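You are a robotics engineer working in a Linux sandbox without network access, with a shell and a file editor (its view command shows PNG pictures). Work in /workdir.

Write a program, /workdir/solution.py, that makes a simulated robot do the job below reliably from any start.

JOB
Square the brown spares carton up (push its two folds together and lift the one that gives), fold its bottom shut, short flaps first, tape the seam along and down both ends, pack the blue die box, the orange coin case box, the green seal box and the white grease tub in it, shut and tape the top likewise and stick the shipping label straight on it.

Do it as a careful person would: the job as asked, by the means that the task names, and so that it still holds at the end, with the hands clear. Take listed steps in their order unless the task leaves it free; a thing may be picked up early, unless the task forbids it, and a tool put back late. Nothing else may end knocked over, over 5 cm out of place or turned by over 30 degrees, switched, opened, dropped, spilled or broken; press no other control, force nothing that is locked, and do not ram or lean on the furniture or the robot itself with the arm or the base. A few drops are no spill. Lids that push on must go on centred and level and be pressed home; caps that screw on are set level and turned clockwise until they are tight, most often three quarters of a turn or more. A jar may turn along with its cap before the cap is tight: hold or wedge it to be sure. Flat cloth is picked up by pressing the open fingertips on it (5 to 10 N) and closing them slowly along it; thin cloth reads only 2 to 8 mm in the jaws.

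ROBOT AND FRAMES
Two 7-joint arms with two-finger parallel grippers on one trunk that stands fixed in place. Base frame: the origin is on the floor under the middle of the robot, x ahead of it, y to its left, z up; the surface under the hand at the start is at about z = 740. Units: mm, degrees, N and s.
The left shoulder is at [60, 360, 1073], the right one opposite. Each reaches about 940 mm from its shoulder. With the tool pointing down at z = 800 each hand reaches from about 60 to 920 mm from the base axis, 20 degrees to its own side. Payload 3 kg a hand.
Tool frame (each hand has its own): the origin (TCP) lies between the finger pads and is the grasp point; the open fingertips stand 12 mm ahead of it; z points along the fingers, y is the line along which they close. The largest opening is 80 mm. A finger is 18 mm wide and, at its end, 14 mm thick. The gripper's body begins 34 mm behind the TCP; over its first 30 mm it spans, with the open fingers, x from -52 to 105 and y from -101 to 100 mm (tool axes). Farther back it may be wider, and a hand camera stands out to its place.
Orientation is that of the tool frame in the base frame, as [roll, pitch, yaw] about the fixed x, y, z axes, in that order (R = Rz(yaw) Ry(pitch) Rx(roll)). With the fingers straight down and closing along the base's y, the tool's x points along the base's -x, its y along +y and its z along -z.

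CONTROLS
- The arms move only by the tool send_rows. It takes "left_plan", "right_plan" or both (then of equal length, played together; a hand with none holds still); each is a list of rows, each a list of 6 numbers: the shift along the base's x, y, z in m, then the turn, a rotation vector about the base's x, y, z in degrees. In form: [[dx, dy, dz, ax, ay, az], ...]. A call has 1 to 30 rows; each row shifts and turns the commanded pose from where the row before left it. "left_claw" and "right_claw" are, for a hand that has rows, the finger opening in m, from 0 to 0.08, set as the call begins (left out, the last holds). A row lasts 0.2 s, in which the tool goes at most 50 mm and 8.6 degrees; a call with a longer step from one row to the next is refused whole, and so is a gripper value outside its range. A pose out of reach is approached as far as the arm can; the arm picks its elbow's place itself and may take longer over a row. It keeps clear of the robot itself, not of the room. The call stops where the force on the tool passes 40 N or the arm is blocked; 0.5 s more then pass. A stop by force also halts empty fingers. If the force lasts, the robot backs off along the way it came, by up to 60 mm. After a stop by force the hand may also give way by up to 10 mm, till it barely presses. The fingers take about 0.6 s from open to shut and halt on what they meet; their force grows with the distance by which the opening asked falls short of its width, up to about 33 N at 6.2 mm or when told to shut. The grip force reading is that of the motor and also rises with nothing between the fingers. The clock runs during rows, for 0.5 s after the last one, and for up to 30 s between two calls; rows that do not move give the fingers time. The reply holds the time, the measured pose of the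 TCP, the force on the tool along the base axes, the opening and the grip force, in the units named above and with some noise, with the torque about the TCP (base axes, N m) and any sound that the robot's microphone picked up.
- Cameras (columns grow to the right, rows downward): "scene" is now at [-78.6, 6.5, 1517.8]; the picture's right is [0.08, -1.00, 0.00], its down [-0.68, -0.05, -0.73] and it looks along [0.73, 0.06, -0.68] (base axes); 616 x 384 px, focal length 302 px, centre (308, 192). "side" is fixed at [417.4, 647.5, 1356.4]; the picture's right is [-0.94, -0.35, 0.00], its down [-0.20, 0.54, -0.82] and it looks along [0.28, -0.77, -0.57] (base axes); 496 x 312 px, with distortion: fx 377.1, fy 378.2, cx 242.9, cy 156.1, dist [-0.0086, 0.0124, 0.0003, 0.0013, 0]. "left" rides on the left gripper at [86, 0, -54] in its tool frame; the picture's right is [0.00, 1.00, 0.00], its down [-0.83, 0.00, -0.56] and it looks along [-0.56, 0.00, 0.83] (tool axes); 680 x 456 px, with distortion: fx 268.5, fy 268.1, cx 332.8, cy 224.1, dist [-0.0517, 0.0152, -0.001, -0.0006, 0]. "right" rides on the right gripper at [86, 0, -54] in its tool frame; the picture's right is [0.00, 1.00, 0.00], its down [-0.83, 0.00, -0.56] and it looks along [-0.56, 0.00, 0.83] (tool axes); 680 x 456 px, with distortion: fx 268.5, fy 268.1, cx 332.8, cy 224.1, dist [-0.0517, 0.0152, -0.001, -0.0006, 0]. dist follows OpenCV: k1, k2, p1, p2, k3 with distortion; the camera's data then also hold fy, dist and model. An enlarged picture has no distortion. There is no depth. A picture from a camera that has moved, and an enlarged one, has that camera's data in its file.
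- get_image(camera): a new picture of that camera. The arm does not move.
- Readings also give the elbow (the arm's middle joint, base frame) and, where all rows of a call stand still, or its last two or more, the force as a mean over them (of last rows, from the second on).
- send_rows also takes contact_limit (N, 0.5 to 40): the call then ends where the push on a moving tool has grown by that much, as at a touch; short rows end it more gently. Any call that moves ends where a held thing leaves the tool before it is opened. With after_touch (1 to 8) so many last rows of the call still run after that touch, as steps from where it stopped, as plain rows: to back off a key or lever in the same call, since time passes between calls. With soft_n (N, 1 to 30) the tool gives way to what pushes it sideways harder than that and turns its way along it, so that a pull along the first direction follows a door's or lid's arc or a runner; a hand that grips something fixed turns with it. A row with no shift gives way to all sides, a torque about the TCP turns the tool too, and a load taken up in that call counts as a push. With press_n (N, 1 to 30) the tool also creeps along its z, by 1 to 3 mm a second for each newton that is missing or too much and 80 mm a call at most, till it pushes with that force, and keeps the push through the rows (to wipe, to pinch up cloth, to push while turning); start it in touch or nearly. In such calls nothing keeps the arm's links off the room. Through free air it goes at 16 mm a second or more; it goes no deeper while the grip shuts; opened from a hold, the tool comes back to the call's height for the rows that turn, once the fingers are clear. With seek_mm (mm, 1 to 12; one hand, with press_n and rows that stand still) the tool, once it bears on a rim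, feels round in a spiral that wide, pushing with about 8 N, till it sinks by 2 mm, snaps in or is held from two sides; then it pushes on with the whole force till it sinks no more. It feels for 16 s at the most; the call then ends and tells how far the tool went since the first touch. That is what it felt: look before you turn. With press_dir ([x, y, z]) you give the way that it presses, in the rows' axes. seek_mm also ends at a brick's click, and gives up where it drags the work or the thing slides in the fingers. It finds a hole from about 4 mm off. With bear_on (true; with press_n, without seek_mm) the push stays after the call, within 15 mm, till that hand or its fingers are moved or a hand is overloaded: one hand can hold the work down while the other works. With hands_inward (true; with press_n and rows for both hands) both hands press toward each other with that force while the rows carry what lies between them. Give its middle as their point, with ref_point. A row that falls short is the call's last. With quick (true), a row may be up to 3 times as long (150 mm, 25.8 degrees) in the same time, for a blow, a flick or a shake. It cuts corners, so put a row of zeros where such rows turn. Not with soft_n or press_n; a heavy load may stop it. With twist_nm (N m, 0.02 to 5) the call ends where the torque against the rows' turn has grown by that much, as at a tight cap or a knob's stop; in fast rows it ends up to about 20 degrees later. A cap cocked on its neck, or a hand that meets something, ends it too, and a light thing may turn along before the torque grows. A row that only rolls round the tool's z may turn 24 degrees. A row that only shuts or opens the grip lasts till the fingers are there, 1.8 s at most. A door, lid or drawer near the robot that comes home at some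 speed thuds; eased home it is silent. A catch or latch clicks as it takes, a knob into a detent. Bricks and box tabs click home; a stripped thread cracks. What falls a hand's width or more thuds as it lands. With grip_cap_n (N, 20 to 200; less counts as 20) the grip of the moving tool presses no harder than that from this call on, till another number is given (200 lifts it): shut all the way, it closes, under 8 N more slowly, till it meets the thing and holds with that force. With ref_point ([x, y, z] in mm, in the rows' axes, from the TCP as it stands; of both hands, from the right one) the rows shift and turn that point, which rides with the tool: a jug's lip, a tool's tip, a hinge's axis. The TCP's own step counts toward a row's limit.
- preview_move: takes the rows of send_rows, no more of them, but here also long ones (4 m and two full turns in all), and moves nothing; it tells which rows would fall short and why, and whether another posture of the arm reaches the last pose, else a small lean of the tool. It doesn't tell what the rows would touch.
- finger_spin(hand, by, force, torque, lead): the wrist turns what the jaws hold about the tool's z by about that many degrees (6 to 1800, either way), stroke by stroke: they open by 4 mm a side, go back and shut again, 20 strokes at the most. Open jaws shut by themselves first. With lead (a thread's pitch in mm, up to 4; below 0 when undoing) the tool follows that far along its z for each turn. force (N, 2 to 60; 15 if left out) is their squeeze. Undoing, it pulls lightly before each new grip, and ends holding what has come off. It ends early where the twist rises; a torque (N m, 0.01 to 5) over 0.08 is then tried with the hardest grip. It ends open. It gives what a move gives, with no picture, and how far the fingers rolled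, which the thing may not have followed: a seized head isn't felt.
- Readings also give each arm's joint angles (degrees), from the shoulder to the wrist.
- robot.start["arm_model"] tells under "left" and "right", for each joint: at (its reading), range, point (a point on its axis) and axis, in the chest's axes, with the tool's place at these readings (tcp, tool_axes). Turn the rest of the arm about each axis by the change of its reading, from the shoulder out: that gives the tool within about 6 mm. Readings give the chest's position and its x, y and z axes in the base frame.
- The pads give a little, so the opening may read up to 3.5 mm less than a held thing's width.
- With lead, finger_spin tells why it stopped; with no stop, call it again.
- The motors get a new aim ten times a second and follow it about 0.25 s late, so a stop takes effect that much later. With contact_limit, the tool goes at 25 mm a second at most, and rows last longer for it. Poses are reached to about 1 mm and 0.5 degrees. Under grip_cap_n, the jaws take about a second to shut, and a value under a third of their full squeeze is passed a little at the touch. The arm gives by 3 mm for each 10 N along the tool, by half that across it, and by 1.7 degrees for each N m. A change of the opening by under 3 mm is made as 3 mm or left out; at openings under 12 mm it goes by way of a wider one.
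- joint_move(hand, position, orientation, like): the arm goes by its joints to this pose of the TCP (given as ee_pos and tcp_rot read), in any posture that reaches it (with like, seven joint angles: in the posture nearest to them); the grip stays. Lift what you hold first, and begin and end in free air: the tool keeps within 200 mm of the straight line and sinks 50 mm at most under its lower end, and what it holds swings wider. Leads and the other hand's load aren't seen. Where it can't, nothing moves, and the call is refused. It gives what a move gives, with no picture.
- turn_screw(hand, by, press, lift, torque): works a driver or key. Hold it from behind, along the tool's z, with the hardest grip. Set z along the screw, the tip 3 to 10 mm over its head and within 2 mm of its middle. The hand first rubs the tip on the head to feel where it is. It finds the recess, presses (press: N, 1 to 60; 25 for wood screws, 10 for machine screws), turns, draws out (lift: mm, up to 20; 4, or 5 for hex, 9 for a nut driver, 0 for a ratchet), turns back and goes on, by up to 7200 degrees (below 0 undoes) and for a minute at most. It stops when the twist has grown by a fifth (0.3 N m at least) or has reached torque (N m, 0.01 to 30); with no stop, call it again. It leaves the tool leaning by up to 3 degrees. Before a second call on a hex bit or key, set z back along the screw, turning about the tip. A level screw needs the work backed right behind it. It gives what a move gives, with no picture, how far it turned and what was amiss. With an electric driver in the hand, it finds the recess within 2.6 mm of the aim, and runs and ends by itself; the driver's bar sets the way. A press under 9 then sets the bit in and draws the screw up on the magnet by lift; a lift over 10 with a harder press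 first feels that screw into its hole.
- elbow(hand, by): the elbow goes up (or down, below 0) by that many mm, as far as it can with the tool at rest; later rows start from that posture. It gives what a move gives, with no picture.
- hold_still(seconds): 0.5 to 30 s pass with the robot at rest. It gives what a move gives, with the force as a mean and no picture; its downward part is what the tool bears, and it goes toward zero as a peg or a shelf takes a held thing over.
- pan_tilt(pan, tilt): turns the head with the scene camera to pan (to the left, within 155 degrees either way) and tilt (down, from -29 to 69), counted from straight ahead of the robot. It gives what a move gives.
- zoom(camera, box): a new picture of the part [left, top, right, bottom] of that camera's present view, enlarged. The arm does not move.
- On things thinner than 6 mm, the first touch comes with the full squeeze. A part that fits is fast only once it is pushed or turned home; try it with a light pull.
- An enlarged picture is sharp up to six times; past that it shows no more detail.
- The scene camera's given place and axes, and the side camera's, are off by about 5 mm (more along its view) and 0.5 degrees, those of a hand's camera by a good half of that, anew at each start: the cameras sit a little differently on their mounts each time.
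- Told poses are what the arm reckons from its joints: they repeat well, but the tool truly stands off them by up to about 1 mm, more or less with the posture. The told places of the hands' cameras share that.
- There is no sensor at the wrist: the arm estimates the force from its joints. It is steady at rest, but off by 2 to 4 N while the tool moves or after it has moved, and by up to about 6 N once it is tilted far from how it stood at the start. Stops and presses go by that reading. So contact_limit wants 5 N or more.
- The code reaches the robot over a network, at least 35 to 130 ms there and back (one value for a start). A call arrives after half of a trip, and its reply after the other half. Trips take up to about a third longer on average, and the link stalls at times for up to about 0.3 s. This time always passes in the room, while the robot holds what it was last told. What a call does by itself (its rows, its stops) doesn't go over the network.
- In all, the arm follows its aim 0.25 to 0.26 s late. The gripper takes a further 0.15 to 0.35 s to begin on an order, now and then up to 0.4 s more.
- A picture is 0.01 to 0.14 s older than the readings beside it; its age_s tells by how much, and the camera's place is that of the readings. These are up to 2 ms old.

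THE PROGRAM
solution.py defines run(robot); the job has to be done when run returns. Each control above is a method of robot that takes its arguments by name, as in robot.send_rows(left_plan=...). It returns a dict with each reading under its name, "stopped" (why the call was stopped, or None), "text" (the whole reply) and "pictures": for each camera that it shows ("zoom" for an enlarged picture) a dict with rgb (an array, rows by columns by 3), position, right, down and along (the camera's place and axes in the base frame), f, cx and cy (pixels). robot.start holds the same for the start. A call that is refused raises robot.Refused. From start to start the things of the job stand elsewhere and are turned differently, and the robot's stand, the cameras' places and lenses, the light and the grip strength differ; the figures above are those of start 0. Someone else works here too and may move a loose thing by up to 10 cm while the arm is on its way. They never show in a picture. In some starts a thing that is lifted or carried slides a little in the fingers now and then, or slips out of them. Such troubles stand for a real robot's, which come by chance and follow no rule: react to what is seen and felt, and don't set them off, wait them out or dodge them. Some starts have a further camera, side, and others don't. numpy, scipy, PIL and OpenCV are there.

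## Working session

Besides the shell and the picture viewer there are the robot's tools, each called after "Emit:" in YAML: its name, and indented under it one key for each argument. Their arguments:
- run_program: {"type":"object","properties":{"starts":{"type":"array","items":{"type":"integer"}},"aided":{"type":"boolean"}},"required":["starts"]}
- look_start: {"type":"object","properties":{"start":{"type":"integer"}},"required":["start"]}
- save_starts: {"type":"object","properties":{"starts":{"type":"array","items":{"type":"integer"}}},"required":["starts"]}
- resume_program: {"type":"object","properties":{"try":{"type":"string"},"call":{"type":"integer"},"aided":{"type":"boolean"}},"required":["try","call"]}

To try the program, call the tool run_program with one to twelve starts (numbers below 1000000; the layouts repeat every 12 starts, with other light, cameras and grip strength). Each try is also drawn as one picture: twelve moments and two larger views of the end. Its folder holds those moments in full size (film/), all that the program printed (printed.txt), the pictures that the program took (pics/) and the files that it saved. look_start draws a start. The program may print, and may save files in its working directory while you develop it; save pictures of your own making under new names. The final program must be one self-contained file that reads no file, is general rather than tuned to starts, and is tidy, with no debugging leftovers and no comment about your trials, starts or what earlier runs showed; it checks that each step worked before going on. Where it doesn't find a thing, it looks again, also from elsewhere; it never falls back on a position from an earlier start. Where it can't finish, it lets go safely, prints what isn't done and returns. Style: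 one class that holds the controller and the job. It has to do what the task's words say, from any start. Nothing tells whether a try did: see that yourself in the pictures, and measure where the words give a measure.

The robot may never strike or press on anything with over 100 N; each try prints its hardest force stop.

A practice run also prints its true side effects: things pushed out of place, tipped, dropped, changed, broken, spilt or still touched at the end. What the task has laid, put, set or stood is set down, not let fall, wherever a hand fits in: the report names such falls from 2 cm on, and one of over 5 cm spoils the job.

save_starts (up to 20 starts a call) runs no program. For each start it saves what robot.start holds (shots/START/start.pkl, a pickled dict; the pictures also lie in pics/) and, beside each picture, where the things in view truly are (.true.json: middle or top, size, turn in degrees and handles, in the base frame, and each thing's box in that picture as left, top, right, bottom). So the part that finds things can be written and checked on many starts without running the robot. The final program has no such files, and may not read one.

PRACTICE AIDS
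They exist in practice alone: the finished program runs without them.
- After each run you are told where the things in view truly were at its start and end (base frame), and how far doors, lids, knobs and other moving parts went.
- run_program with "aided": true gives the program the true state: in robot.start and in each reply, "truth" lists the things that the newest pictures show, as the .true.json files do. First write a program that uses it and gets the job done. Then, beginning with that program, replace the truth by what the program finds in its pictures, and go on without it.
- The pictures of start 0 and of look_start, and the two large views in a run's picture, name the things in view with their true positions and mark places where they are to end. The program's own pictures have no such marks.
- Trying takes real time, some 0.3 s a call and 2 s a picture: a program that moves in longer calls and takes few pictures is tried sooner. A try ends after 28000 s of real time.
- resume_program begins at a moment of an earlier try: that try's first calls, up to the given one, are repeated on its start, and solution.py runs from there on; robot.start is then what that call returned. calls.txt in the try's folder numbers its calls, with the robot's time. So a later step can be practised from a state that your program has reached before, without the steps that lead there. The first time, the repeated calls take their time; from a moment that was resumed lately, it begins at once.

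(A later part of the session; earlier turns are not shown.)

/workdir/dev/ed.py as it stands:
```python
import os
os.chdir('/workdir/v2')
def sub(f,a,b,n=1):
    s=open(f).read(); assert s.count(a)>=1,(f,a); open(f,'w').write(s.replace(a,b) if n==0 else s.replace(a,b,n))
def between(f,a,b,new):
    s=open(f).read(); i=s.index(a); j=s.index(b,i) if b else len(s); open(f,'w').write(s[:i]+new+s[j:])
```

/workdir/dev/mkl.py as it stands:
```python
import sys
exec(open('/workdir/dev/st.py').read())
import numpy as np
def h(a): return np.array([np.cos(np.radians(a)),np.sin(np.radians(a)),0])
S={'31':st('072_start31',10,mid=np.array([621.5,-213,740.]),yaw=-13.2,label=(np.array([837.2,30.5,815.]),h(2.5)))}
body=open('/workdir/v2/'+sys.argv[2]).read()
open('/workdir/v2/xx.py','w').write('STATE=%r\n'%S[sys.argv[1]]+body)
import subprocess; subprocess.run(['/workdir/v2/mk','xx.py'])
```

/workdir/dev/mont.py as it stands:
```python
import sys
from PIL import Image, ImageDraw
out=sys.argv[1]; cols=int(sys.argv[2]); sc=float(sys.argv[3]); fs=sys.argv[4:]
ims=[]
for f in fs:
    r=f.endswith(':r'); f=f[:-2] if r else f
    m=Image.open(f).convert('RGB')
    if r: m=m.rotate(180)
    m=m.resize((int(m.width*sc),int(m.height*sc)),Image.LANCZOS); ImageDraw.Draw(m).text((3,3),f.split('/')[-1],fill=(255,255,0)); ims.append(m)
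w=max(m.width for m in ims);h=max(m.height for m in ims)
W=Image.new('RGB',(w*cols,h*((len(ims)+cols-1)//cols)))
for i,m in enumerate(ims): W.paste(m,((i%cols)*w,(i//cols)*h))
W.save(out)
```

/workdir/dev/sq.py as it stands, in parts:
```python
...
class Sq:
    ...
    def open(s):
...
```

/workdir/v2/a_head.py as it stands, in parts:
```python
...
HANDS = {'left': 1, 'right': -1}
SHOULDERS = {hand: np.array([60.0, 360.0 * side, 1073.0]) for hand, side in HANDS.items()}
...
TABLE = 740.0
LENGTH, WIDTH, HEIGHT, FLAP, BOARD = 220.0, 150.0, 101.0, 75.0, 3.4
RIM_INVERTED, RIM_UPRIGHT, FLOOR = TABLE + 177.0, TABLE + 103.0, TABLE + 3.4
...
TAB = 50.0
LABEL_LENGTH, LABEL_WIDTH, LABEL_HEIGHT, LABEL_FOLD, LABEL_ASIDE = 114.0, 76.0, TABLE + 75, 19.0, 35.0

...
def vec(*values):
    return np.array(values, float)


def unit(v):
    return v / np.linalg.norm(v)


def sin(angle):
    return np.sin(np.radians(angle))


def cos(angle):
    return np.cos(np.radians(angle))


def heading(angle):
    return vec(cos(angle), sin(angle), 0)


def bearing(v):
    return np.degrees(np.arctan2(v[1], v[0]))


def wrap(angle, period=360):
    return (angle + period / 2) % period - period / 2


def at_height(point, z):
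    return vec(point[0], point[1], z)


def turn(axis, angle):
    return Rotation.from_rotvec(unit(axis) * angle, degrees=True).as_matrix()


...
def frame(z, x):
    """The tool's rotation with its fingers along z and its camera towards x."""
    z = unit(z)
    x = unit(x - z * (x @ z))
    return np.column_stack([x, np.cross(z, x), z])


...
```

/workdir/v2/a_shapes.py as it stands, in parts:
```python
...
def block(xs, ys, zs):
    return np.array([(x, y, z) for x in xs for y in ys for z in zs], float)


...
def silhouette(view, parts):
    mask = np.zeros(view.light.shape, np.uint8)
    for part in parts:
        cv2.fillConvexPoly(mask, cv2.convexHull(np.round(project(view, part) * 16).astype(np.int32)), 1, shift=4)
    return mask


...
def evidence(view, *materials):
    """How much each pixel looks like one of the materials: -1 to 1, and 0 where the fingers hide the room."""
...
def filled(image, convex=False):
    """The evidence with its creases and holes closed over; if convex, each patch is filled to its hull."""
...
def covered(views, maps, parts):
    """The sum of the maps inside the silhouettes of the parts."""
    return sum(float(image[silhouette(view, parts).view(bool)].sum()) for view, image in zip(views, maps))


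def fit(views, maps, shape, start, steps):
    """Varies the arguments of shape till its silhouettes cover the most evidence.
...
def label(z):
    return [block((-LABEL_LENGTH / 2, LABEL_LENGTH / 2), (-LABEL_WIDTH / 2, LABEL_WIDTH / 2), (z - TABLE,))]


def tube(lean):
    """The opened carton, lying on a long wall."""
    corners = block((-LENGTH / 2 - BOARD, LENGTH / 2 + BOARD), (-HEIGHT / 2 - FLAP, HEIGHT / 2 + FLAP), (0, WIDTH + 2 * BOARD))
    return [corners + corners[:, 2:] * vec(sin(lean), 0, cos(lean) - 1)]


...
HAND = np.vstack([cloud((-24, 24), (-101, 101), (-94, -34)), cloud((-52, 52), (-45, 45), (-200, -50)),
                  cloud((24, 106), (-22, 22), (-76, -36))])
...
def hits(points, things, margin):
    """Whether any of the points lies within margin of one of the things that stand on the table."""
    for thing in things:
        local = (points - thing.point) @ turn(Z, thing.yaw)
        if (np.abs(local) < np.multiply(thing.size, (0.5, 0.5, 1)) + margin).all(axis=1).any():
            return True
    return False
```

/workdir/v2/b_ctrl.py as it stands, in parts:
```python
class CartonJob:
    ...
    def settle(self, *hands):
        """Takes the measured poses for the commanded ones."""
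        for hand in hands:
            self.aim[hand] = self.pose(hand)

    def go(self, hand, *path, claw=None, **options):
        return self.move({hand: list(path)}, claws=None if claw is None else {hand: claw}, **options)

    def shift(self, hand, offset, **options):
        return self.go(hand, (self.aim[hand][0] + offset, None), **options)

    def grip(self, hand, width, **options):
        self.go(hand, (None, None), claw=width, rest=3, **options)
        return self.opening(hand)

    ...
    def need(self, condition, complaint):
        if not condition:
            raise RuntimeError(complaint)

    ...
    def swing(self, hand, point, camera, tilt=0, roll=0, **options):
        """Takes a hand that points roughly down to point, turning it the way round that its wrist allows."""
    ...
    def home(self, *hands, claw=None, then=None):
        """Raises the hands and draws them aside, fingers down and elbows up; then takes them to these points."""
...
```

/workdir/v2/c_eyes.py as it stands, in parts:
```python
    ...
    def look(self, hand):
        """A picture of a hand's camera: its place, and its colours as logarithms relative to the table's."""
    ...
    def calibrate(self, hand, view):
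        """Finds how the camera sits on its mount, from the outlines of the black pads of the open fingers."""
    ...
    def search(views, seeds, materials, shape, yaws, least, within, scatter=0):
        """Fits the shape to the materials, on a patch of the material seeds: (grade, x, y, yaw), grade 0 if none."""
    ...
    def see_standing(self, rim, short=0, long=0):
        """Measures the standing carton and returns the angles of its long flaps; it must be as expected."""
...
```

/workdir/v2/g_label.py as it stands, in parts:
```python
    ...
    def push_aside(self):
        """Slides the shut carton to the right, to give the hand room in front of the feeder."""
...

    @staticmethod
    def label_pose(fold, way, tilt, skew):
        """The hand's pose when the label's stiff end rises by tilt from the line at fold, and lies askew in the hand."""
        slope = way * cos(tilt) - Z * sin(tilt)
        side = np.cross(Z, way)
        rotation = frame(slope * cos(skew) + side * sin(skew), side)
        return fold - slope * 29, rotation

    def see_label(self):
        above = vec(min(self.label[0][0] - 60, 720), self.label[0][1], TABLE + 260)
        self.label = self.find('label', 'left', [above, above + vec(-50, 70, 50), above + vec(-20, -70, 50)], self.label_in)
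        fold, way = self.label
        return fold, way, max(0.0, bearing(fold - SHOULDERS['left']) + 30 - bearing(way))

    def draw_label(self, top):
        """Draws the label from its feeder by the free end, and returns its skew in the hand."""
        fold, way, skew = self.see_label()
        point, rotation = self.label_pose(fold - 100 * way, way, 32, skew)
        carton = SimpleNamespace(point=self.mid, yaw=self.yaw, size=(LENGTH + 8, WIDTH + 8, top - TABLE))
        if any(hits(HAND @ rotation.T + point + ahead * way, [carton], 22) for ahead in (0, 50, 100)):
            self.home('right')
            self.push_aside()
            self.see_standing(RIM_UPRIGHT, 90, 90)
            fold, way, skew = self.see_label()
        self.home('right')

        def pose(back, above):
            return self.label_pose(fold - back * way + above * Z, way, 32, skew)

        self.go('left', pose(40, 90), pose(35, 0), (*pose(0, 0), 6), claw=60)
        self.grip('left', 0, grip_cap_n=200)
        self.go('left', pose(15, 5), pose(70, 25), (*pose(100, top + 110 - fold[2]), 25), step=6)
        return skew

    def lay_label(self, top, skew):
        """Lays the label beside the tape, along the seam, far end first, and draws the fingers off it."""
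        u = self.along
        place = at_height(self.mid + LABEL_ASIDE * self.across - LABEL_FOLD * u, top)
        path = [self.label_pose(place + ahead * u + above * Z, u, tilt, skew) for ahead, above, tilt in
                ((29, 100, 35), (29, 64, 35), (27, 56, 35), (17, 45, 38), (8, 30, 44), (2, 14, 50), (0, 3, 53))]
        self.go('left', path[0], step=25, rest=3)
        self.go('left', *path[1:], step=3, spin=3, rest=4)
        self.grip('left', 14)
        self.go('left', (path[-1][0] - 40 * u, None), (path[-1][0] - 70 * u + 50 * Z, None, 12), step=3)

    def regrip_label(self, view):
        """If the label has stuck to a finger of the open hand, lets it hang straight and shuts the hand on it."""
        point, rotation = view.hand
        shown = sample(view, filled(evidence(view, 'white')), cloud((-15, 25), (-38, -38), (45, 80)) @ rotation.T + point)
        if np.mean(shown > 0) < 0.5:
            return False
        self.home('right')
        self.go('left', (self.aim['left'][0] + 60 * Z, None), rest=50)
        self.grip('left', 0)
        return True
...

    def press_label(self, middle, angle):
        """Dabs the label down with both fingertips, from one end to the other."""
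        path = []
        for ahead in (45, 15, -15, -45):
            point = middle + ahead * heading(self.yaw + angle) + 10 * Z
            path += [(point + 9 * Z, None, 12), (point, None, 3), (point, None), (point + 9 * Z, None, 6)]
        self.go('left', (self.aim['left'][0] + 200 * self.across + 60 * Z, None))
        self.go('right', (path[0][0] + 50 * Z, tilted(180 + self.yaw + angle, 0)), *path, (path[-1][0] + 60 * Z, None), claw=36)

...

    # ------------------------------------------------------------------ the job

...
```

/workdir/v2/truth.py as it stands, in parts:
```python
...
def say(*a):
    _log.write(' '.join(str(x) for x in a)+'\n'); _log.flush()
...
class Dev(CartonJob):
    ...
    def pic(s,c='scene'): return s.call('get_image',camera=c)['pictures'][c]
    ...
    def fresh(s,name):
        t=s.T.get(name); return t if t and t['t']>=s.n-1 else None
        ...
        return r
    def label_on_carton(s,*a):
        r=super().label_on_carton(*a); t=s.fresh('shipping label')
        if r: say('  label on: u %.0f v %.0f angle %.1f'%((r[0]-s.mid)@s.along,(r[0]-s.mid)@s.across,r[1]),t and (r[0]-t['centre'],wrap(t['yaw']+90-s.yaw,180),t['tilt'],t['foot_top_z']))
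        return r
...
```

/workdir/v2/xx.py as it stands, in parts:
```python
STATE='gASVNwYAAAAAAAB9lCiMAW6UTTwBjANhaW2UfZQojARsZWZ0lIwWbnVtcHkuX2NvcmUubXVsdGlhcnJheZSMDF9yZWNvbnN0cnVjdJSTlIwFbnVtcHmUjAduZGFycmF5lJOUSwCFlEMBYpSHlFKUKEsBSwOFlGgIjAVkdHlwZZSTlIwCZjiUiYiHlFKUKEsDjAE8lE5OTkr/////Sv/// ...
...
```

View /tmp/m.png

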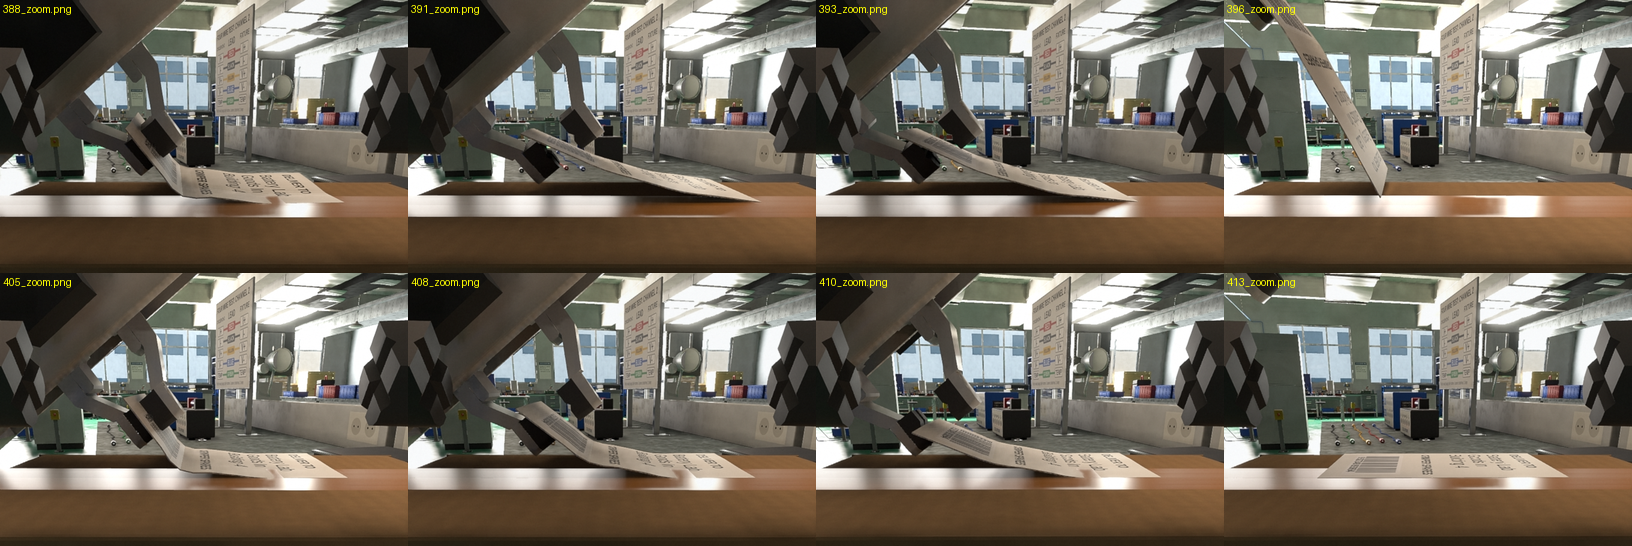

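```bash
cd /workdir; cp -r v2 /tmp/v2_072; cat > /tmp/e.py <<'EOF'
exec(open('/workdir/dev/ed.py').read())
sub('a_shapes.py','''def tube(lean):''','''def held_label(skew, depth, aside, droop):
    """The label in the tool's axes, with its stiff end between the pads and the rest drooping."""
    third = LABEL_LENGTH / 3
    strip = block((-LABEL_WIDTH / 2, LABEL_WIDTH / 2), (0,), (0, third))
    parts, start = [], vec(aside, 0, depth - third)
    for angle in (0, droop, 1.25 * droop):
        parts.append((strip @ turn(X, angle).T + start) @ turn(Y, skew))
        start = start + turn(X, angle) @ Z * third
    return parts


def tube(lean):''')
between('g_label.py','    @staticmethod\n    def label_pose','    def see_label','''    @staticmethod
    def label_pose(fold, way, tilt, grasp):
        """The hand's pose when the label's stiff end rises by tilt from the line at fold.

        The grasp tells how far the label is turned in the jaws, and how far ahead of them and aside its fold is.
        """
        skew, depth, aside = grasp
        slope, side = way * cos(tilt) - Z * sin(tilt), np.cross(Z, way)
        return fold - slope * depth - side * aside, frame(slope * cos(skew) + side * sin(skew), side)

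''')
sub('g_label.py',"return fold, way, max(0.0, bearing(fold - SHOULDERS['left']) + 30 - bearing(way))","return fold, way, (max(0.0, bearing(fold - SHOULDERS['left']) + 30 - bearing(way)), LABEL_GRIP, 0)")
sub('a_head.py',"LABEL_FOLD, LABEL_ASIDE = 114.0, 76.0, TABLE + 75, 19.0, 35.0","LABEL_FOLD = 114.0, 76.0, TABLE + 75, 19.0\nLABEL_GRIP, LABEL_ASIDE = 29.0, 35.0")
between('g_label.py','    def draw_label','    def press_label','''    def draw_label(self, top):
        """Draws the label from its feeder by the free end, and returns the grasp."""
        self.home('right')
        fold, way, grasp = self.see_label()
        point, rotation = self.label_pose(fold - 100 * way, way, 32, grasp)
        carton = SimpleNamespace(point=self.mid, yaw=self.yaw, size=(LENGTH + 8, WIDTH + 8, top - TABLE))
        if any(hits(HAND @ rotation.T + point + ahead * way, [carton], 22) for ahead in (0, 50, 100)):
            self.push_aside()
            self.see_standing(RIM_UPRIGHT, 90, 90)
            self.home('right')
            fold, way, grasp = self.see_label()

        def pose(back, above):
            return self.label_pose(fold - back * way + above * Z, way, 32, grasp)

        self.go('left', pose(40, 90), pose(35, 0), (*pose(0, 0), 6), claw=60)
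        self.grip('left', 0, grip_cap_n=200)
        self.go('left', pose(15, 5), pose(70, 25), (*pose(100, top + 110 - fold[2]), 25), step=6)
        return grasp

    def label_in_hand(self, grasp):
        """Measures the left hand's grasp of the label with the right camera; None if it shows no label there."""
        view = self.look('right')
        point, rotation = self.pose('left')
        hand = [np.vstack([block((-11, 11), (-16, 16), (14,)), block((-14, 14), (-32, 32), (-34,))]),
                block((-28, 28), (-103, 103), (-32, -96)), block((0, 108), (-24, 24), (-34, -78))]
        view.open &= silhouette(view, [part @ rotation.T + point for part in hand]) == 0
        maps = [filled(evidence(view, 'white')) * view.open]

        def shape(*values):
            return [part @ rotation.T + point for part in held_label(*values)]

        starts = block(grasp[0] + np.arange(-45, 46, 5), grasp[1] + vec(0, -10, 10), vec(0, -12, 12))
        start = max(starts, key=lambda start: covered([view], maps, shape(*start, 12)))
        values, grade = fit([view], maps, shape, (*start, 12), (4, 4, 4, 4))
        self.last = grade, values[3]
        return tuple(values[:3]) if grade > 0.7 else None

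    def lay_label(self, place, grasp):
        """Lays the label with its fold at place, far end first, and draws the fingers off it."""
        u, spare = self.along, max(0, LABEL_GRIP - grasp[1]) * sin(53)
        path = [self.label_pose(place + ahead * u + above * Z, u, tilt, grasp) for ahead, above, tilt in
                ((29, 100, 35), (29, 64, 35), (27, 56, 35), (17, 45, 38), (8, 30, 44), (2, 14, 50), (0, 3 + spare, 53))]
        self.go('left', (*path[0], 10), *path[1:], step=3, spin=3, rest=4)
        self.grip('left', 14)
        self.go('left', (path[-1][0] - 40 * u, None), (path[-1][0] - 45 * u + 130 * Z, None, 12), step=3)

    def label_on_carton(self, place):
        """The label's middle and its angle to the seam, if it lies with its fold near place."""
        grade, x, y, yaw = self.search([self.look('right')], 'white', ['white'], label(place[2]), range(-45, 16, 15), 2500,
                                       lambda point: np.linalg.norm((point - place - LABEL_FOLD * self.along)[:2]) < 35)
        return (vec(x, y, place[2]), wrap(yaw - self.yaw, 180)) if grade > 0.7 else None

''')
between('g_label.py',"        self.go('left', (self.aim['left'][0] + 200 * self.across","    # ------------------------------------------------------------------ the job",'''        self.shift('left', 230 * self.across)
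        self.swing('right', path[0][0] + 90 * Z, 180 + self.yaw + angle, claw=36)
        self.go('right', (path[0][0] + 20 * Z, None, 25), *path, (path[-1][0] + 60 * Z, None))

    def stick_label(self):
        """Sticks the label beside the tape, along the seam. If it stays on the finger, it is gripped and laid again."""
        top, seen = RIM_UPRIGHT + BOARD, None
        for _ in range(5):
            grasp = seen or self.draw_label(top)
            place = at_height(self.mid + LABEL_ASIDE * self.across - LABEL_FOLD * self.along, top)
            self.go('left', self.label_pose(place + 29 * self.along + 100 * Z, self.along, 35, grasp), step=25)
            self.swing('right', place + 110 * self.along - 125 * self.across + 185 * Z, 270 + self.yaw, 12, claw=80)
            seen = self.label_in_hand(grasp)
            self.lay_label(place, seen or grasp)
            found = self.label_on_carton(place)
            if found:
                self.press_label(*found)
                self.need(abs(found[1]) < 10, f'the label is {found[1]:.0f} degrees askew')
                return
            self.grip('left', 0)
        raise RuntimeError('the label is not on the carton')

''')
sub('truth.py',"    def label_on_carton(s,*a):","""    def label_in_hand(s,g):
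        r=super().label_in_hand(g); t=s.fresh('shipping label'); o=[]
        if t:
            p,R=s.pose('left'); w=heading(t['yaw']); n=R[:,1]; w=unit(w-Z*(w@n)/n[2]); w=w*np.sign(w@R[:,0]); k=np.degrees(np.arctan2(w@R[:,2],w@R[:,0])); o=['true %.1f'%k,turn(Y,k)@R.T@(vec(*t['centre'])-p)]
        say('  label in hand',np.array(g),'->',r and np.array(r),'g%.2f droop %.0f'%s.last,*o); return r
    def label_on_carton(s,*a):""")
EOF
python3 /tmp/e.py; cat > v2/x14.py <<'EOF'
def run(robot):
    j=Dev(robot); vars(j).update(pickle.loads(base64.b64decode(STATE))); j.n=0; j.settle(*HANDS)
    try:
        fold,way=j.label; skew=max(0.0, bearing(fold - SHOULDERS['left']) + 30 - bearing(way))
        j.draw_label=lambda top:(skew+12,29,0)
        real=j.label_in_hand; k=[0]
        def wrong(g):
            r=real(g); k[0]+=1
            return (r[0]-9,r[1],r[2]) if k[0]==1 and r else r
        j.label_in_hand=wrong
        j.stick_label(); j.home(*HANDS)
    except Exception: say(traceback.format_exc()[-700:])
    j.pic()
EOF
python3 dev/mkl.py 31 x14.py
```

```text
(no output)
```

Emit:
resume_program:
  try: "072_start31"
  call: 331
  aided: true

```text
start 31: the program ran to its end; ended at 837 s after 32 calls; force stops 0; side effects: none; picture: runs/081_start31/film.png
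truly, at the start (base frame, mm): brown spares carton middle [697.0, -229.0, 742.0], turned -100.0 degrees; blue die box middle [628.0, -48.0, 760.0], turned -16.0 degrees; brown spares carton inside top [654.0, -221.0, 818.0], turned -100.0 degrees; orange coin case box middle [638.0, 75.0, 757.0], turned -170.0 degrees; green seal box middle [721.0, 201.0, 752.0], turned 88.0 degrees; white grease tub middle [757.0, 55.0, 759.0], turned 48.0 degrees; shipping label middle [855.0, 32.0, 815.0], turned -87.0 degrees; brown spares carton back bottom flap middle [583.0, -361.0, 751.0], turned to 0.0 degrees (shut 90.0, open 0.0); brown spares carton front bottom flap middle [610.0, -214.0, 742.0], turned to 0.0 degrees (shut 90.0, open 0.0); brown spares carton left bottom flap middle [620.0, -180.0, 748.0], turned to 0.0 degrees (shut 90.0, open 0.0); brown spares carton back wall middle [671.0, -377.0, 751.0], turned to 178.0 degrees (shut 90.0, open 0.0); brown spares carton left wall middle [704.0, -195.0, 748.0], turned to 2.0 degrees (shut 90.0, open 0.0); label feeder middle [881.0, 34.0, 777.0], turned -87.0 degrees; brown spares carton back top flap middle [758.0, -393.0, 751.0], turned to 0.0 degrees (shut 90.0, open 0.0)
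truly, at the end (base frame, mm): brown spares carton middle [609.0, -289.0, 792.0], turned 167.0 degrees; shipping label middle [629.0, -176.0, 845.0], turned -101.0 degrees; brown spares carton front top flap middle [618.0, -252.0, 843.0], turned to 90.2 degrees (shut 90.0, open 0.0); brown spares carton right top flap middle [553.0, -195.0, 839.0], turned to 89.9 degrees (shut 90.0, open 0.0); brown spares carton left top flap middle [695.0, -232.0, 839.0], turned to 90.8 degrees (shut 90.0, open 0.0); brown spares carton back top flap middle [630.0, -176.0, 843.0], turned to 90.1 degrees (shut 90.0, open 0.0); brown spares carton right wall middle [515.0, -188.0, 792.0], turned to 87.5 degrees (shut 90.0, open 0.0); red tape gun middle [777.0, -594.0, 769.0], turned 16.0 degrees; brown spares carton left wall middle [733.0, -240.0, 792.0], turned to 87.5 degrees (shut 90.0, open 0.0)
truly, parts that move: brown spares carton back bottom flap turns from 90 (shut) to 0 (open) degrees: 0 at the start, 0 to 0 on the way, 0 at the end; brown spares carton front bottom flap turns from 90 (shut) to 0 (open) degrees: 0 at the start, 0 to 90 on the way, 90 at the end; brown spares carton left bottom flap turns from 90 (shut) to 0 (open) degrees: 0 at the start, 0 to 0 on the way, 0 at the end; brown spares carton back wall turns from 90 (shut) to 0 (open) degrees: 178 at the start, 92.5 to 178 on the way, 92.5 at the end; brown spares carton left wall turns from 90 (shut) to 0 (open) degrees: 2 at the start, 2 to 87.5 on the way, 87.5 at the end; brown spares carton back top flap turns from 90 (shut) to 0 (open) degrees: 0 at the start, 0 to 90.3 on the way, 90.1 at the end; brown spares carton left top flap turns from 90 (shut) to 0 (open) degrees: 90.8 at the start, 90.8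 to 90.8 on the way, 90.8 at the end; brown spares carton right top flap turns from 90 (shut) to 0 (open) degrees: 90 at the start, 89.9 to 90 on the way, 89.9 at the end
```

```bash
cd /workdir; cat runs/081_start31/log.txt | cut -c1-230; rm -f /tmp/m.png; python3 dev/mont.py /tmp/m.png 2 1 $(ls runs/081_start31/pics/*right.png | tail -4)
```

```text
#1 756s stick_label l[ 616 -175  964] w0 
#2 760s swing r[ 690 -321 1032] w80 
  label in hand [16.5 29.   0. ] -> None g0.00 droop 14 true 4.4 [-0.4 -8.9 45.6]
#5 769s lay_label l[ 595 -170  872] w0 
#6 771s lay_label l[ 595 -170  872] w14 
#7 776s lay_label l[ 550 -159 1002] w14 
#9 778s stick_label l[ 550 -159 1002] w0 
#10 780s stick_label l[ 616 -176  963] w0 
#11 781s swing r[ 690 -321 1032] w80 
  label in hand [16.5 29.   0. ] -> None g0.00 droop 14 true 10.0 [-0.4 -9.2 44.5]
#14 790s lay_label l[ 595 -170  872] w0 
#15 792s lay_label l[ 595 -170  872] w14 
#16 797s lay_label l[ 550 -158 1002] w14 
#18 799s stick_label l[ 551 -158 1002] e[ 0.4  2.  -0.6] w0 
#19 800s stick_label l[ 617 -174  962] w0 
#20 802s swing r[ 690 -321 1032] w80 
  label in hand [16.5 29.   0. ] -> None g0.00 droop 11 true 12.9 [ -1.7 -10.1  44.3]
#23 811s lay_label l[ 595 -170  872] w0 
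#24 812s lay_label l[ 594 -169  872] w14 
#25 818s lay_label l[ 551 -158 1002] e[ 1.1  2.2 -0.7] w14 
  label on: u -1 v 38 angle 1.5 (array([-0.1,  0. ,  1.4]), 2.200000000000003, 0, [845.0, 846.0])
#27 821s press_label l[ 604   65 1002] w14 
#28 824s swing r[ 673 -184  956] w36 
#30 833s press_label r[ 585 -166  927] w36 
#31 837s home l[ 520  271 1080] w14 r[ 519 -490 1081] w36 
```

View /tmp/m.png

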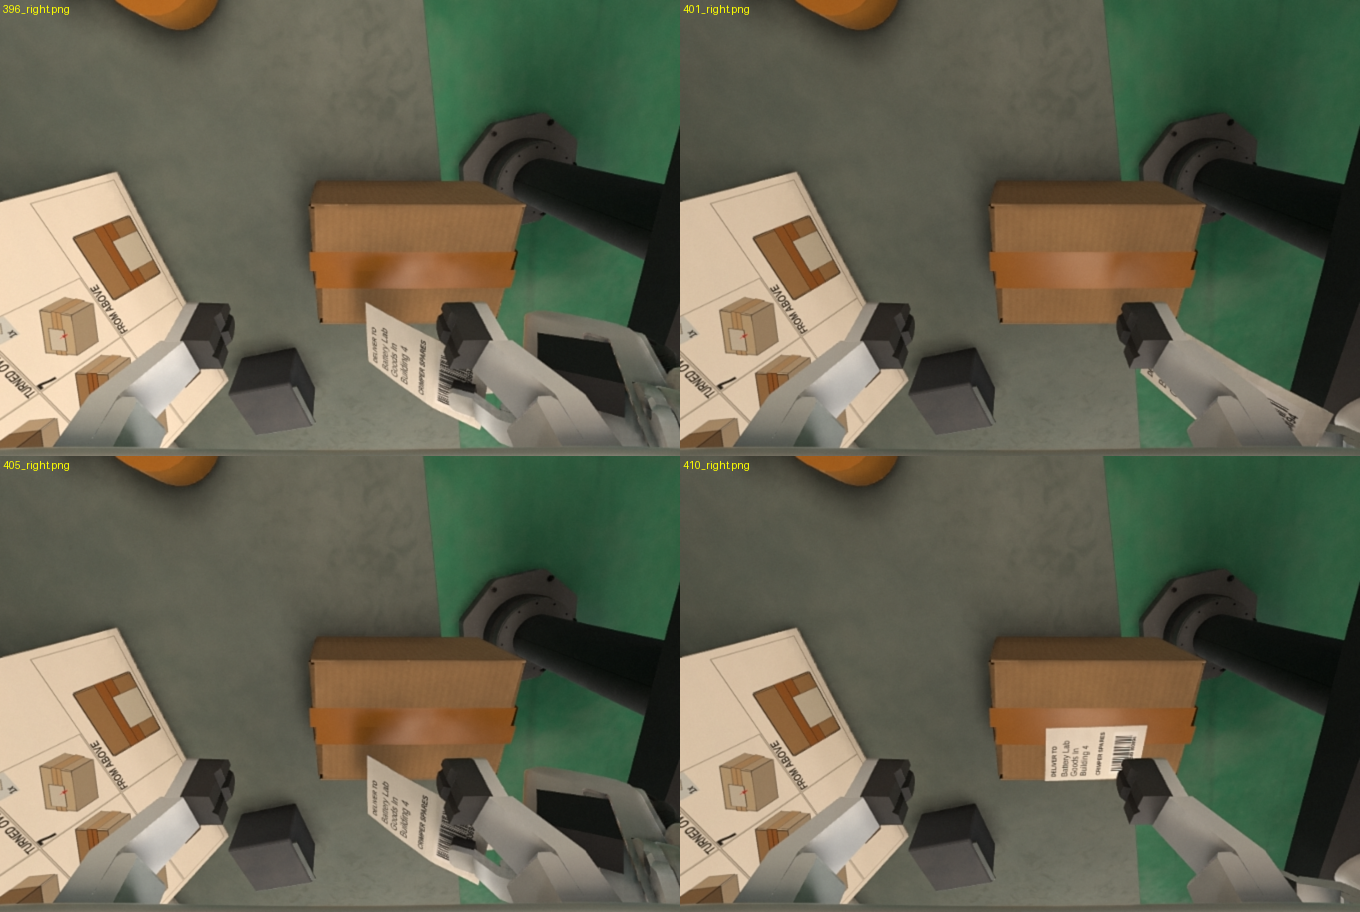

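```bash
cd /workdir; cat > /tmp/e.py <<'EOF'
exec(open('/workdir/dev/ed.py').read())
sub('g_label.py',"place + 110 * self.along - 125 * self.across + 185 * Z, 270 + self.yaw, 12, claw=80)","place + 85 * self.along - 75 * self.across + 240 * Z, 290 + self.yaw, -6, claw=80)")
sub('g_label.py','''        maps = [filled(evidence(view, 'white')) * view.open]

        def shape(*values):
            return [part @ rotation.T + point for part in held_label(*values)]

''','''
        def shape(*values):
            return [part @ rotation.T + point for part in held_label(*values)]

        view.light += 0.75 - np.percentile(view.light[silhouette(view, shape(*grasp, 12)[1:]) > 0], 70)
        maps = [filled(evidence(view, 'white')) * view.open]
''')
EOF
python3 /tmp/e.py; cat > v2/x15.py <<'EOF'
def run(robot):
    j=Dev(robot); j.loud=False
    try:
        t=j.T['shipping label']; way=heading(wrap(t['yaw']+90,180)); fold=vec(*t['centre'])-19*way
        skew=max(0.0, bearing(fold - SHOULDERS['left']) + 30 - bearing(way)); rng=np.random.default_rng(int(fold[1]+999))
        j.home(*HANDS,claw=80,then={h:vec(650,-110+280*s,1060) for h,s in HANDS.items()}); j.calibrate('right',j.look('right'))
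        grasp=(skew+rng.uniform(0,14),29+rng.uniform(-2,4),rng.uniform(-10,10)); say('gripped',np.array(grasp))
        def pose(back, above): return j.label_pose(fold - back * way + above * Z, way, 32, grasp)
        j.home('right')
        j.go('left', pose(40, 90), pose(35, 0), (*pose(0, 0), 6), claw=60)
        j.grip('left', 0, grip_cap_n=200)
        j.go('left', pose(15, 5), pose(70, 25), (*pose(100, 140), 25), step=6)
        j.yaw=-14; top=RIM_UPRIGHT+BOARD
        for mid,err in ((vec(690,-110,740),-15),(vec(625,-220,740),0),(vec(690,-220,740),12)):
            j.mid=mid; g=(grasp[0]+err,29,0)
            place = at_height(j.mid + LABEL_ASIDE * j.across - LABEL_FOLD * j.along, top)
            j.home('right')
            j.go('left', j.label_pose(place + 29 * j.along + 100 * Z, j.along, 35, g), step=25)
            j.swing('right', place + 85 * j.along - 75 * j.across + 240 * Z, 290 + j.yaw, -6, claw=80)
            j.label_in_hand(g)
    except Exception: say(traceback.format_exc()[-700:])
EOF
v2/mk x15.py
```

```text
(no output)
```

Emit:
run_program:
  starts: [0,37,39,44]
  aided: true

```text
start 0: the program ran to its end; ended at 42 s after 18 calls; force stops 0; side effects: sp label is still touched; picture: runs/082_start0/film.png
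truly, at the start (base frame, mm): brown spares carton middle [731.0, -161.0, 742.0], turned -105.0 degrees; blue die box middle [618.0, 131.0, 760.0], turned -73.0 degrees; brown spares carton inside top [688.0, -149.0, 818.0], turned -105.0 degrees; orange coin case box middle [624.0, 32.0, 757.0], turned -41.0 degrees; green seal box middle [724.0, 100.0, 752.0], turned -23.0 degrees; white grease tub middle [645.0, 223.0, 759.0], turned 169.0 degrees; shipping label middle [839.0, 260.0, 815.0], turned -95.0 degrees; brown spares carton back bottom flap middle [607.0, -283.0, 751.0], turned to 0.0 degrees (shut 90.0, open 0.0); brown spares carton back wall middle [693.0, -306.0, 751.0], turned to 178.0 degrees (shut 90.0, open 0.0); brown spares carton right bottom flap middle [602.0, -318.0, 744.0], turned to -0.0 degrees (shut 90.0, open 0.0); brown spares carton front bottom flap middle [645.0, -138.0, 742.0], turned to 0.0 degrees (shut 90.0, open 0.0); brown spares carton left bottom flap middle [658.0, -105.0, 748.0], turned to 0.0 degrees (shut 90.0, open 0.0); brown spares carton left wall middle [740.0, -127.0, 748.0], turned to 2.0 degrees (shut 90.0, open 0.0); brown spares carton back top flap middle [779.0, -328.0, 751.0], turned to 0.0 degrees (shut 90.0, open 0.0); brown spares carton front top flap middle [817.0, -183.0, 742.0], turned to 0.0 degrees (shut 90.0, open 0.0); brown spares carton left top flap middle [822.0, -148.0, 748.0], turned to 0.0 degrees (shut 90.0, open 0.0)
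truly, at the end (base frame, mm): brown spares carton middle [731.0, -161.0, 742.0], turned -105.0 degrees; blue die box middle [618.0, 131.0, 760.0], turned -73.0 degrees; brown spares carton inside top [688.0, -149.0, 818.0], turned -105.0 degrees; orange coin case box middle [624.0, 32.0, 757.0], turned -41.0 degrees; green seal box middle [724.0, 100.0, 752.0], turned -23.0 degrees; white grease tub middle [641.0, 217.0, 759.0], turned 168.0 degrees; shipping label middle [720.0, -182.0, 925.0], turned -95.0 degrees; brown spares carton front bottom flap middle [645.0, -138.0, 742.0], turned to 0.0 degrees (shut 90.0, open 0.0); brown spares carton left bottom flap middle [658.0, -105.0, 748.0], turned to 0.0 degrees (shut 90.0, open 0.0); brown spares carton left wall middle [740.0, -127.0, 748.0], turned to 2.0 degrees (shut 90.0, open 0.0); brown spares carton back bottom flap middle [607.0, -283.0, 751.0], turned to 0.0 degrees (shut 90.0, open 0.0); brown spares carton back wall middle [693.0, -306.0, 751.0], turned to 178.0 degrees (shut 90.0, open 0.0); brown spares carton left top flap middle [822.0, -148.0, 748.0], turned to 0.0 degrees (shut 90.0, open 0.0); brown spares carton front top flap middle [817.0, -183.0, 742.0], turned to 0.0 degrees (shut 90.0, open 0.0); brown spares carton right bottom flap middle [602.0, -318.0, 744.0], turned to -0.0 degrees (shut 90.0, open 0.0); brown spares carton back top flap middle [779.0, -328.0, 751.0], turned to 0.0 degrees (shut 90.0, open 0.0)
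truly, parts that move: brown spares carton back bottom flap turns from 90 (shut) to 0 (open) degrees: 0 at the start, 0 to 0 on the way, 0 at the end; brown spares carton back wall turns from 90 (shut) to 0 (open) degrees: 178 at the start, 178 to 178 on the way, 178 at the end; brown spares carton right bottom flap turns from 90 (shut) to 0 (open) degrees: -0 at the start, -0 to -0 on the way, -0 at the end; brown spares carton front bottom flap turns from 90 (shut) to 0 (open) degrees: 0 at the start, 0 to 0 on the way, 0 at the end; brown spares carton left bottom flap turns from 90 (shut) to 0 (open) degrees: 0 at the start, 0 to 0 on the way, 0 at the end; brown spares carton left wall turns from 90 (shut) to 0 (open) degrees: 2 at the start, 2 to 2 on the way, 2 at the end; brown spares carton back top flap turns from 90 (shut) to 0 (open) degrees: 0 at the start, 0 to 0 on the way, 0 at the end; brown spares carton front top flap turns from 90 (shut) to 0 (open) degrees: 0 at the start, 0 to 0 on the way, 0 at the end

start 37: the program ran to its end; ended at 40 s after 18 calls; force stops 0; side effects: sp label is still touched; picture: runs/082_start37/film.png
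truly, at the start (base frame, mm): brown spares carton middle [779.0, -288.0, 742.0], turned -108.0 degrees; blue die box middle [766.0, -56.0, 760.0], turned -111.0 degrees; brown spares carton inside top [737.0, -274.0, 818.0], turned -108.0 degrees; orange coin case box middle [800.0, 133.0, 757.0], turned 7.0 degrees; green seal box middle [689.0, 45.0, 752.0], turned 58.0 degrees; white grease tub middle [849.0, -109.0, 759.0], turned 0.0 degrees; shipping label middle [891.0, 54.0, 815.0], turned -94.0 degrees; brown spares carton back bottom flap middle [648.0, -402.0, 751.0], turned to 0.0 degrees (shut 90.0, open 0.0); brown spares carton right bottom flap middle [641.0, -437.0, 744.0], turned to -0.0 degrees (shut 90.0, open 0.0); brown spares carton front bottom flap middle [695.0, -260.0, 742.0], turned to 0.0 degrees (shut 90.0, open 0.0); brown spares carton left bottom flap middle [710.0, -228.0, 748.0], turned to 0.0 degrees (shut 90.0, open 0.0); brown spares carton back wall middle [732.0, -430.0, 751.0], turned to 178.0 degrees (shut 90.0, open 0.0); brown spares carton left wall middle [791.0, -254.0, 748.0], turned to 2.0 degrees (shut 90.0, open 0.0)
truly, at the end (base frame, mm): brown spares carton middle [779.0, -288.0, 742.0], turned -108.0 degrees; blue die box middle [766.0, -56.0, 760.0], turned -111.0 degrees; brown spares carton inside top [737.0, -274.0, 818.0], turned -108.0 degrees; orange coin case box middle [800.0, 133.0, 757.0], turned 7.0 degrees; green seal box middle [689.0, 45.0, 752.0], turned 58.0 degrees; white grease tub middle [849.0, -109.0, 759.0], turned 0.0 degrees; shipping label middle [722.0, -181.0, 926.0], turned -94.0 degrees; brown spares carton left bottom flap middle [710.0, -228.0, 748.0], turned to 0.0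 degrees (shut 90.0, open 0.0); brown spares carton front bottom flap middle [695.0, -260.0, 742.0], turned to 0.0 degrees (shut 90.0, open 0.0); brown spares carton left wall middle [791.0, -254.0, 748.0], turned to 2.0 degrees (shut 90.0, open 0.0); brown spares carton left top flap middle [871.0, -281.0, 748.0], turned to 0.0 degrees (shut 90.0, open 0.0); brown spares carton back bottom flap middle [648.0, -402.0, 751.0], turned to 0.0 degrees (shut 90.0, open 0.0); brown spares carton front top flap middle [864.0, -316.0, 742.0], turned to 0.0 degrees (shut 90.0, open 0.0); brown spares carton back wall middle [732.0, -430.0, 751.0], turned to 178.0 degrees (shut 90.0, open 0.0); brown spares carton right bottom flap middle [641.0, -437.0, 744.0], turned to -0.0 degrees (shut 90.0, open 0.0); brown spares carton back top flap middle [817.0, -458.0, 751.0], turned to 0.0 degrees (shut 90.0, open 0.0)
truly, parts that move: brown spares carton back bottom flap turns from 90 (shut) to 0 (open) degrees: 0 at the start, 0 to 0 on the way, 0 at the end; brown spares carton right bottom flap turns from 90 (shut) to 0 (open) degrees: -0 at the start, -0 to -0 on the way, -0 at the end; brown spares carton front bottom flap turns from 90 (shut) to 0 (open) degrees: 0 at the start, 0 to 0 on the way, 0 at the end; brown spares carton left bottom flap turns from 90 (shut) to 0 (open) degrees: 0 at the start, 0 to 0 on the way, 0 at the end; brown spares carton back wall turns from 90 (shut) to 0 (open) degrees: 178 at the start, 178 to 178 on the way, 178 at the end; brown spares carton left wall turns from 90 (shut) to 0 (open) degrees: 2 at the start, 2 to 2 on the way, 2 at the end; brown spares carton back top flap turns from 90 (shut) to 0 (open) degrees: 0 at the start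, 0 to 0 on the way, 0 at the end; brown spares carton front top flap turns from 90 (shut) to 0 (open) degrees: 0 at the start, 0 to 0 on the way, 0 at the end

start 39: the program ran to its end; ended at 42 s after 18 calls; force stops 0; side effects: sp label is still touched; picture: runs/082_start39/film.png
truly, at the start (base frame, mm): brown spares carton middle [774.0, -256.0, 742.0], turned -112.0 degrees; blue die box middle [672.0, 71.0, 760.0], turned 82.0 degrees; brown spares carton inside top [732.0, -240.0, 818.0], turned -112.0 degrees; orange coin case box middle [763.0, 204.0, 757.0], turned -12.0 degrees; green seal box middle [591.0, 237.0, 752.0], turned 98.0 degrees; white grease tub middle [649.0, -78.0, 759.0], turned 80.0 degrees; shipping label middle [856.0, -19.0, 815.0], turned -70.0 degrees; brown spares carton back bottom flap middle [636.0, -363.0, 751.0], turned to 0.0 degrees (shut 90.0, open 0.0); brown spares carton right bottom flap middle [627.0, -397.0, 744.0], turned to -0.0 degrees (shut 90.0, open 0.0); brown spares carton front bottom flap middle [691.0, -223.0, 742.0], turned to 0.0 degrees (shut 90.0, open 0.0); brown spares carton left bottom flap middle [708.0, -192.0, 748.0], turned to 0.0 degrees (shut 90.0, open 0.0); brown spares carton back wall middle [719.0, -395.0, 751.0], turned to 178.0 degrees (shut 90.0, open 0.0); brown spares carton right wall middle [706.0, -428.0, 744.0], turned to 2.0 degrees (shut 90.0, open 0.0); brown spares carton left wall middle [787.0, -223.0, 748.0], turned to 2.0 degrees (shut 90.0, open 0.0); label feeder middle [880.0, -10.0, 777.0], turned -70.0 degrees; brown spares carton back top flap middle [801.0, -428.0, 751.0], turned to 0.0 degrees (shut 90.0, open 0.0)
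truly, at the end (base frame, mm): brown spares carton middle [774.0, -256.0, 742.0], turned -112.0 degrees; blue die box middle [672.0, 71.0, 760.0], turned 82.0 degrees; brown spares carton inside top [732.0, -240.0, 818.0], turned -112.0 degrees; orange coin case box middle [763.0, 204.0, 757.0], turned -12.0 degrees; green seal box middle [591.0, 237.0, 752.0], turned 98.0 degrees; white grease tub middle [649.0, -78.0, 759.0], turned 80.0 degrees; shipping label middle [716.0, -182.0, 929.0], turned -94.0 degrees; brown spares carton left bottom flap middle [708.0, -192.0, 748.0], turned to 0.0 degrees (shut 90.0, open 0.0); brown spares carton front bottom flap middle [691.0, -223.0, 742.0], turned to 0.0 degrees (shut 90.0, open 0.0); brown spares carton left wall middle [787.0, -223.0, 748.0], turned to 2.0 degrees (shut 90.0, open 0.0); brown spares carton back bottom flap middle [636.0, -363.0, 751.0], turned to 0.0 degrees (shut 90.0, open 0.0); brown spares carton left top flap middle [866.0, -255.0, 748.0], turned to 0.0 degrees (shut 90.0, open 0.0); brown spares carton front top flap middle [856.0, -289.0, 742.0], turned to 0.0 degrees (shut 90.0, open 0.0); brown spares carton back wall middle [719.0, -395.0, 751.0], turned to 178.0 degrees (shut 90.0, open 0.0); brown spares carton right bottom flap middle [627.0, -397.0, 744.0], turned to -0.0 degrees (shut 90.0, open 0.0); label feeder middle [880.0, -10.0, 777.0], turned -69.0 degrees
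truly, parts that move: brown spares carton back bottom flap turns from 90 (shut) to 0 (open) degrees: 0 at the start, 0 to 0 on the way, 0 at the end; brown spares carton right bottom flap turns from 90 (shut) to 0 (open) degrees: -0 at the start, -0 to -0 on the way, -0 at the end; brown spares carton front bottom flap turns from 90 (shut) to 0 (open) degrees: 0 at the start, 0 to 0 on the way, 0 at the end; brown spares carton left bottom flap turns from 90 (shut) to 0 (open) degrees: 0 at the start, 0 to 0 on the way, 0 at the end; brown spares carton back wall turns from 90 (shut) to 0 (open) degrees: 178 at the start, 178 to 178 on the way, 178 at the end; brown spares carton right wall turns from 90 (shut) to 0 (open) degrees: 2 at the start, 2 to 2 on the way, 2 at the end; brown spares carton left wall turns from 90 (shut) to 0 (open) degrees: 2 at the start, 2 to 2 on the way, 2 at the end; brown spares carton back top flap turns from 90 (shut) to 0 (open) degrees: 0 at the start, 0 to 0 on the way, 0 at the end

start 44: the program ran to its end; ended at 43 s after 18 calls; force stops 0; side effects: sp label is still touched; picture: runs/082_start44/film.png
truly, at the start (base frame, mm): brown spares carton middle [696.0, -210.0, 742.0], turned -94.0 degrees; blue die box middle [684.0, -40.0, 760.0], turned -161.0 degrees; brown spares carton inside top [651.0, -207.0, 818.0], turned -94.0 degrees; orange coin case box middle [696.0, 220.0, 757.0], turned 128.0 degrees; green seal box middle [714.0, 88.0, 752.0], turned 151.0 degrees; white grease tub middle [877.0, -55.0, 759.0], turned -67.0 degrees; shipping label middle [838.0, 151.0, 815.0], turned -87.0 degrees; brown spares carton back bottom flap middle [597.0, -354.0, 751.0], turned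 to 0.0 degrees (shut 90.0, open 0.0); brown spares carton front bottom flap middle [607.0, -204.0, 742.0], turned to 0.0 degrees (shut 90.0, open 0.0); brown spares carton left bottom flap middle [614.0, -169.0, 748.0], turned to 0.0 degrees (shut 90.0, open 0.0); brown spares carton back wall middle [685.0, -360.0, 751.0], turned to 178.0 degrees (shut 90.0, open 0.0); brown spares carton left wall middle [698.0, -175.0, 748.0], turned to 2.0 degrees (shut 90.0, open 0.0); brown spares carton back top flap middle [774.0, -366.0, 751.0], turned to 0.0 degrees (shut 90.0, open 0.0); brown spares carton front top flap middle [784.0, -217.0, 742.0], turned to 0.0 degrees (shut 90.0, open 0.0); brown spares carton left top flap middle [783.0, -181.0, 748.0], turned to 0.0 degrees (shut 90.0, open 0.0); label feeder middle [864.0, 152.0, 777.0], turned -87.0 degrees
truly, at the end (base frame, mm): brown spares carton middle [696.0, -210.0, 742.0], turned -94.0 degrees; blue die box middle [684.0, -40.0, 760.0], turned -161.0 degrees; brown spares carton inside top [651.0, -207.0, 818.0], turned -94.0 degrees; orange coin case box middle [696.0, 220.0, 757.0], turned 128.0 degrees; green seal box middle [714.0, 88.0, 752.0], turned 151.0 degrees; white grease tub middle [877.0, -55.0, 759.0], turned -67.0 degrees; shipping label middle [723.0, -175.0, 928.0], turned -94.0 degrees; brown spares carton left wall middle [698.0, -175.0, 748.0], turned to 2.0 degrees (shut 90.0, open 0.0); brown spares carton left bottom flap middle [614.0, -169.0, 748.0], turned to 0.0 degrees (shut 90.0, open 0.0); brown spares carton front bottom flap middle [607.0, -204.0, 742.0], turned to 0.0 degrees (shut 90.0, open 0.0); brown spares carton left top flap middle [783.0, -181.0, 748.0],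 turned to 0.0 degrees (shut 90.0, open 0.0); brown spares carton front top flap middle [784.0, -217.0, 742.0], turned to 0.0 degrees (shut 90.0, open 0.0); brown spares carton back wall middle [685.0, -360.0, 751.0], turned to 178.0 degrees (shut 90.0, open 0.0); brown spares carton back bottom flap middle [597.0, -354.0, 751.0], turned to 0.0 degrees (shut 90.0, open 0.0); brown spares carton back top flap middle [774.0, -366.0, 751.0], turned to 0.0 degrees (shut 90.0, open 0.0); carton leaflet middle [1062.0, -341.0, 873.0], turned -84.0 degrees
truly, parts that move: brown spares carton back bottom flap turns from 90 (shut) to 0 (open) degrees: 0 at the start, 0 to 0 on the way, 0 at the end; brown spares carton front bottom flap turns from 90 (shut) to 0 (open) degrees: 0 at the start, 0 to 0 on the way, 0 at the end; brown spares carton left bottom flap turns from 90 (shut) to 0 (open) degrees: 0 at the start, 0 to 0 on the way, 0 at the end; brown spares carton back wall turns from 90 (shut) to 0 (open) degrees: 178 at the start, 178 to 178 on the way, 178 at the end; brown spares carton left wall turns from 90 (shut) to 0 (open) degrees: 2 at the start, 2 to 2 on the way, 2 at the end; brown spares carton back top flap turns from 90 (shut) to 0 (open) degrees: 0 at the start, 0 to 0 on the way, 0 at the end; brown spares carton front top flap turns from 90 (shut) to 0 (open) degrees: 0 at the start, 0 to 0 on the way, 0 at the end; brown spares carton left top flap turns from 90 (shut) to 0 (open) degrees: 0 at the start, 0 to 0 on the way, 0 at the end
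```

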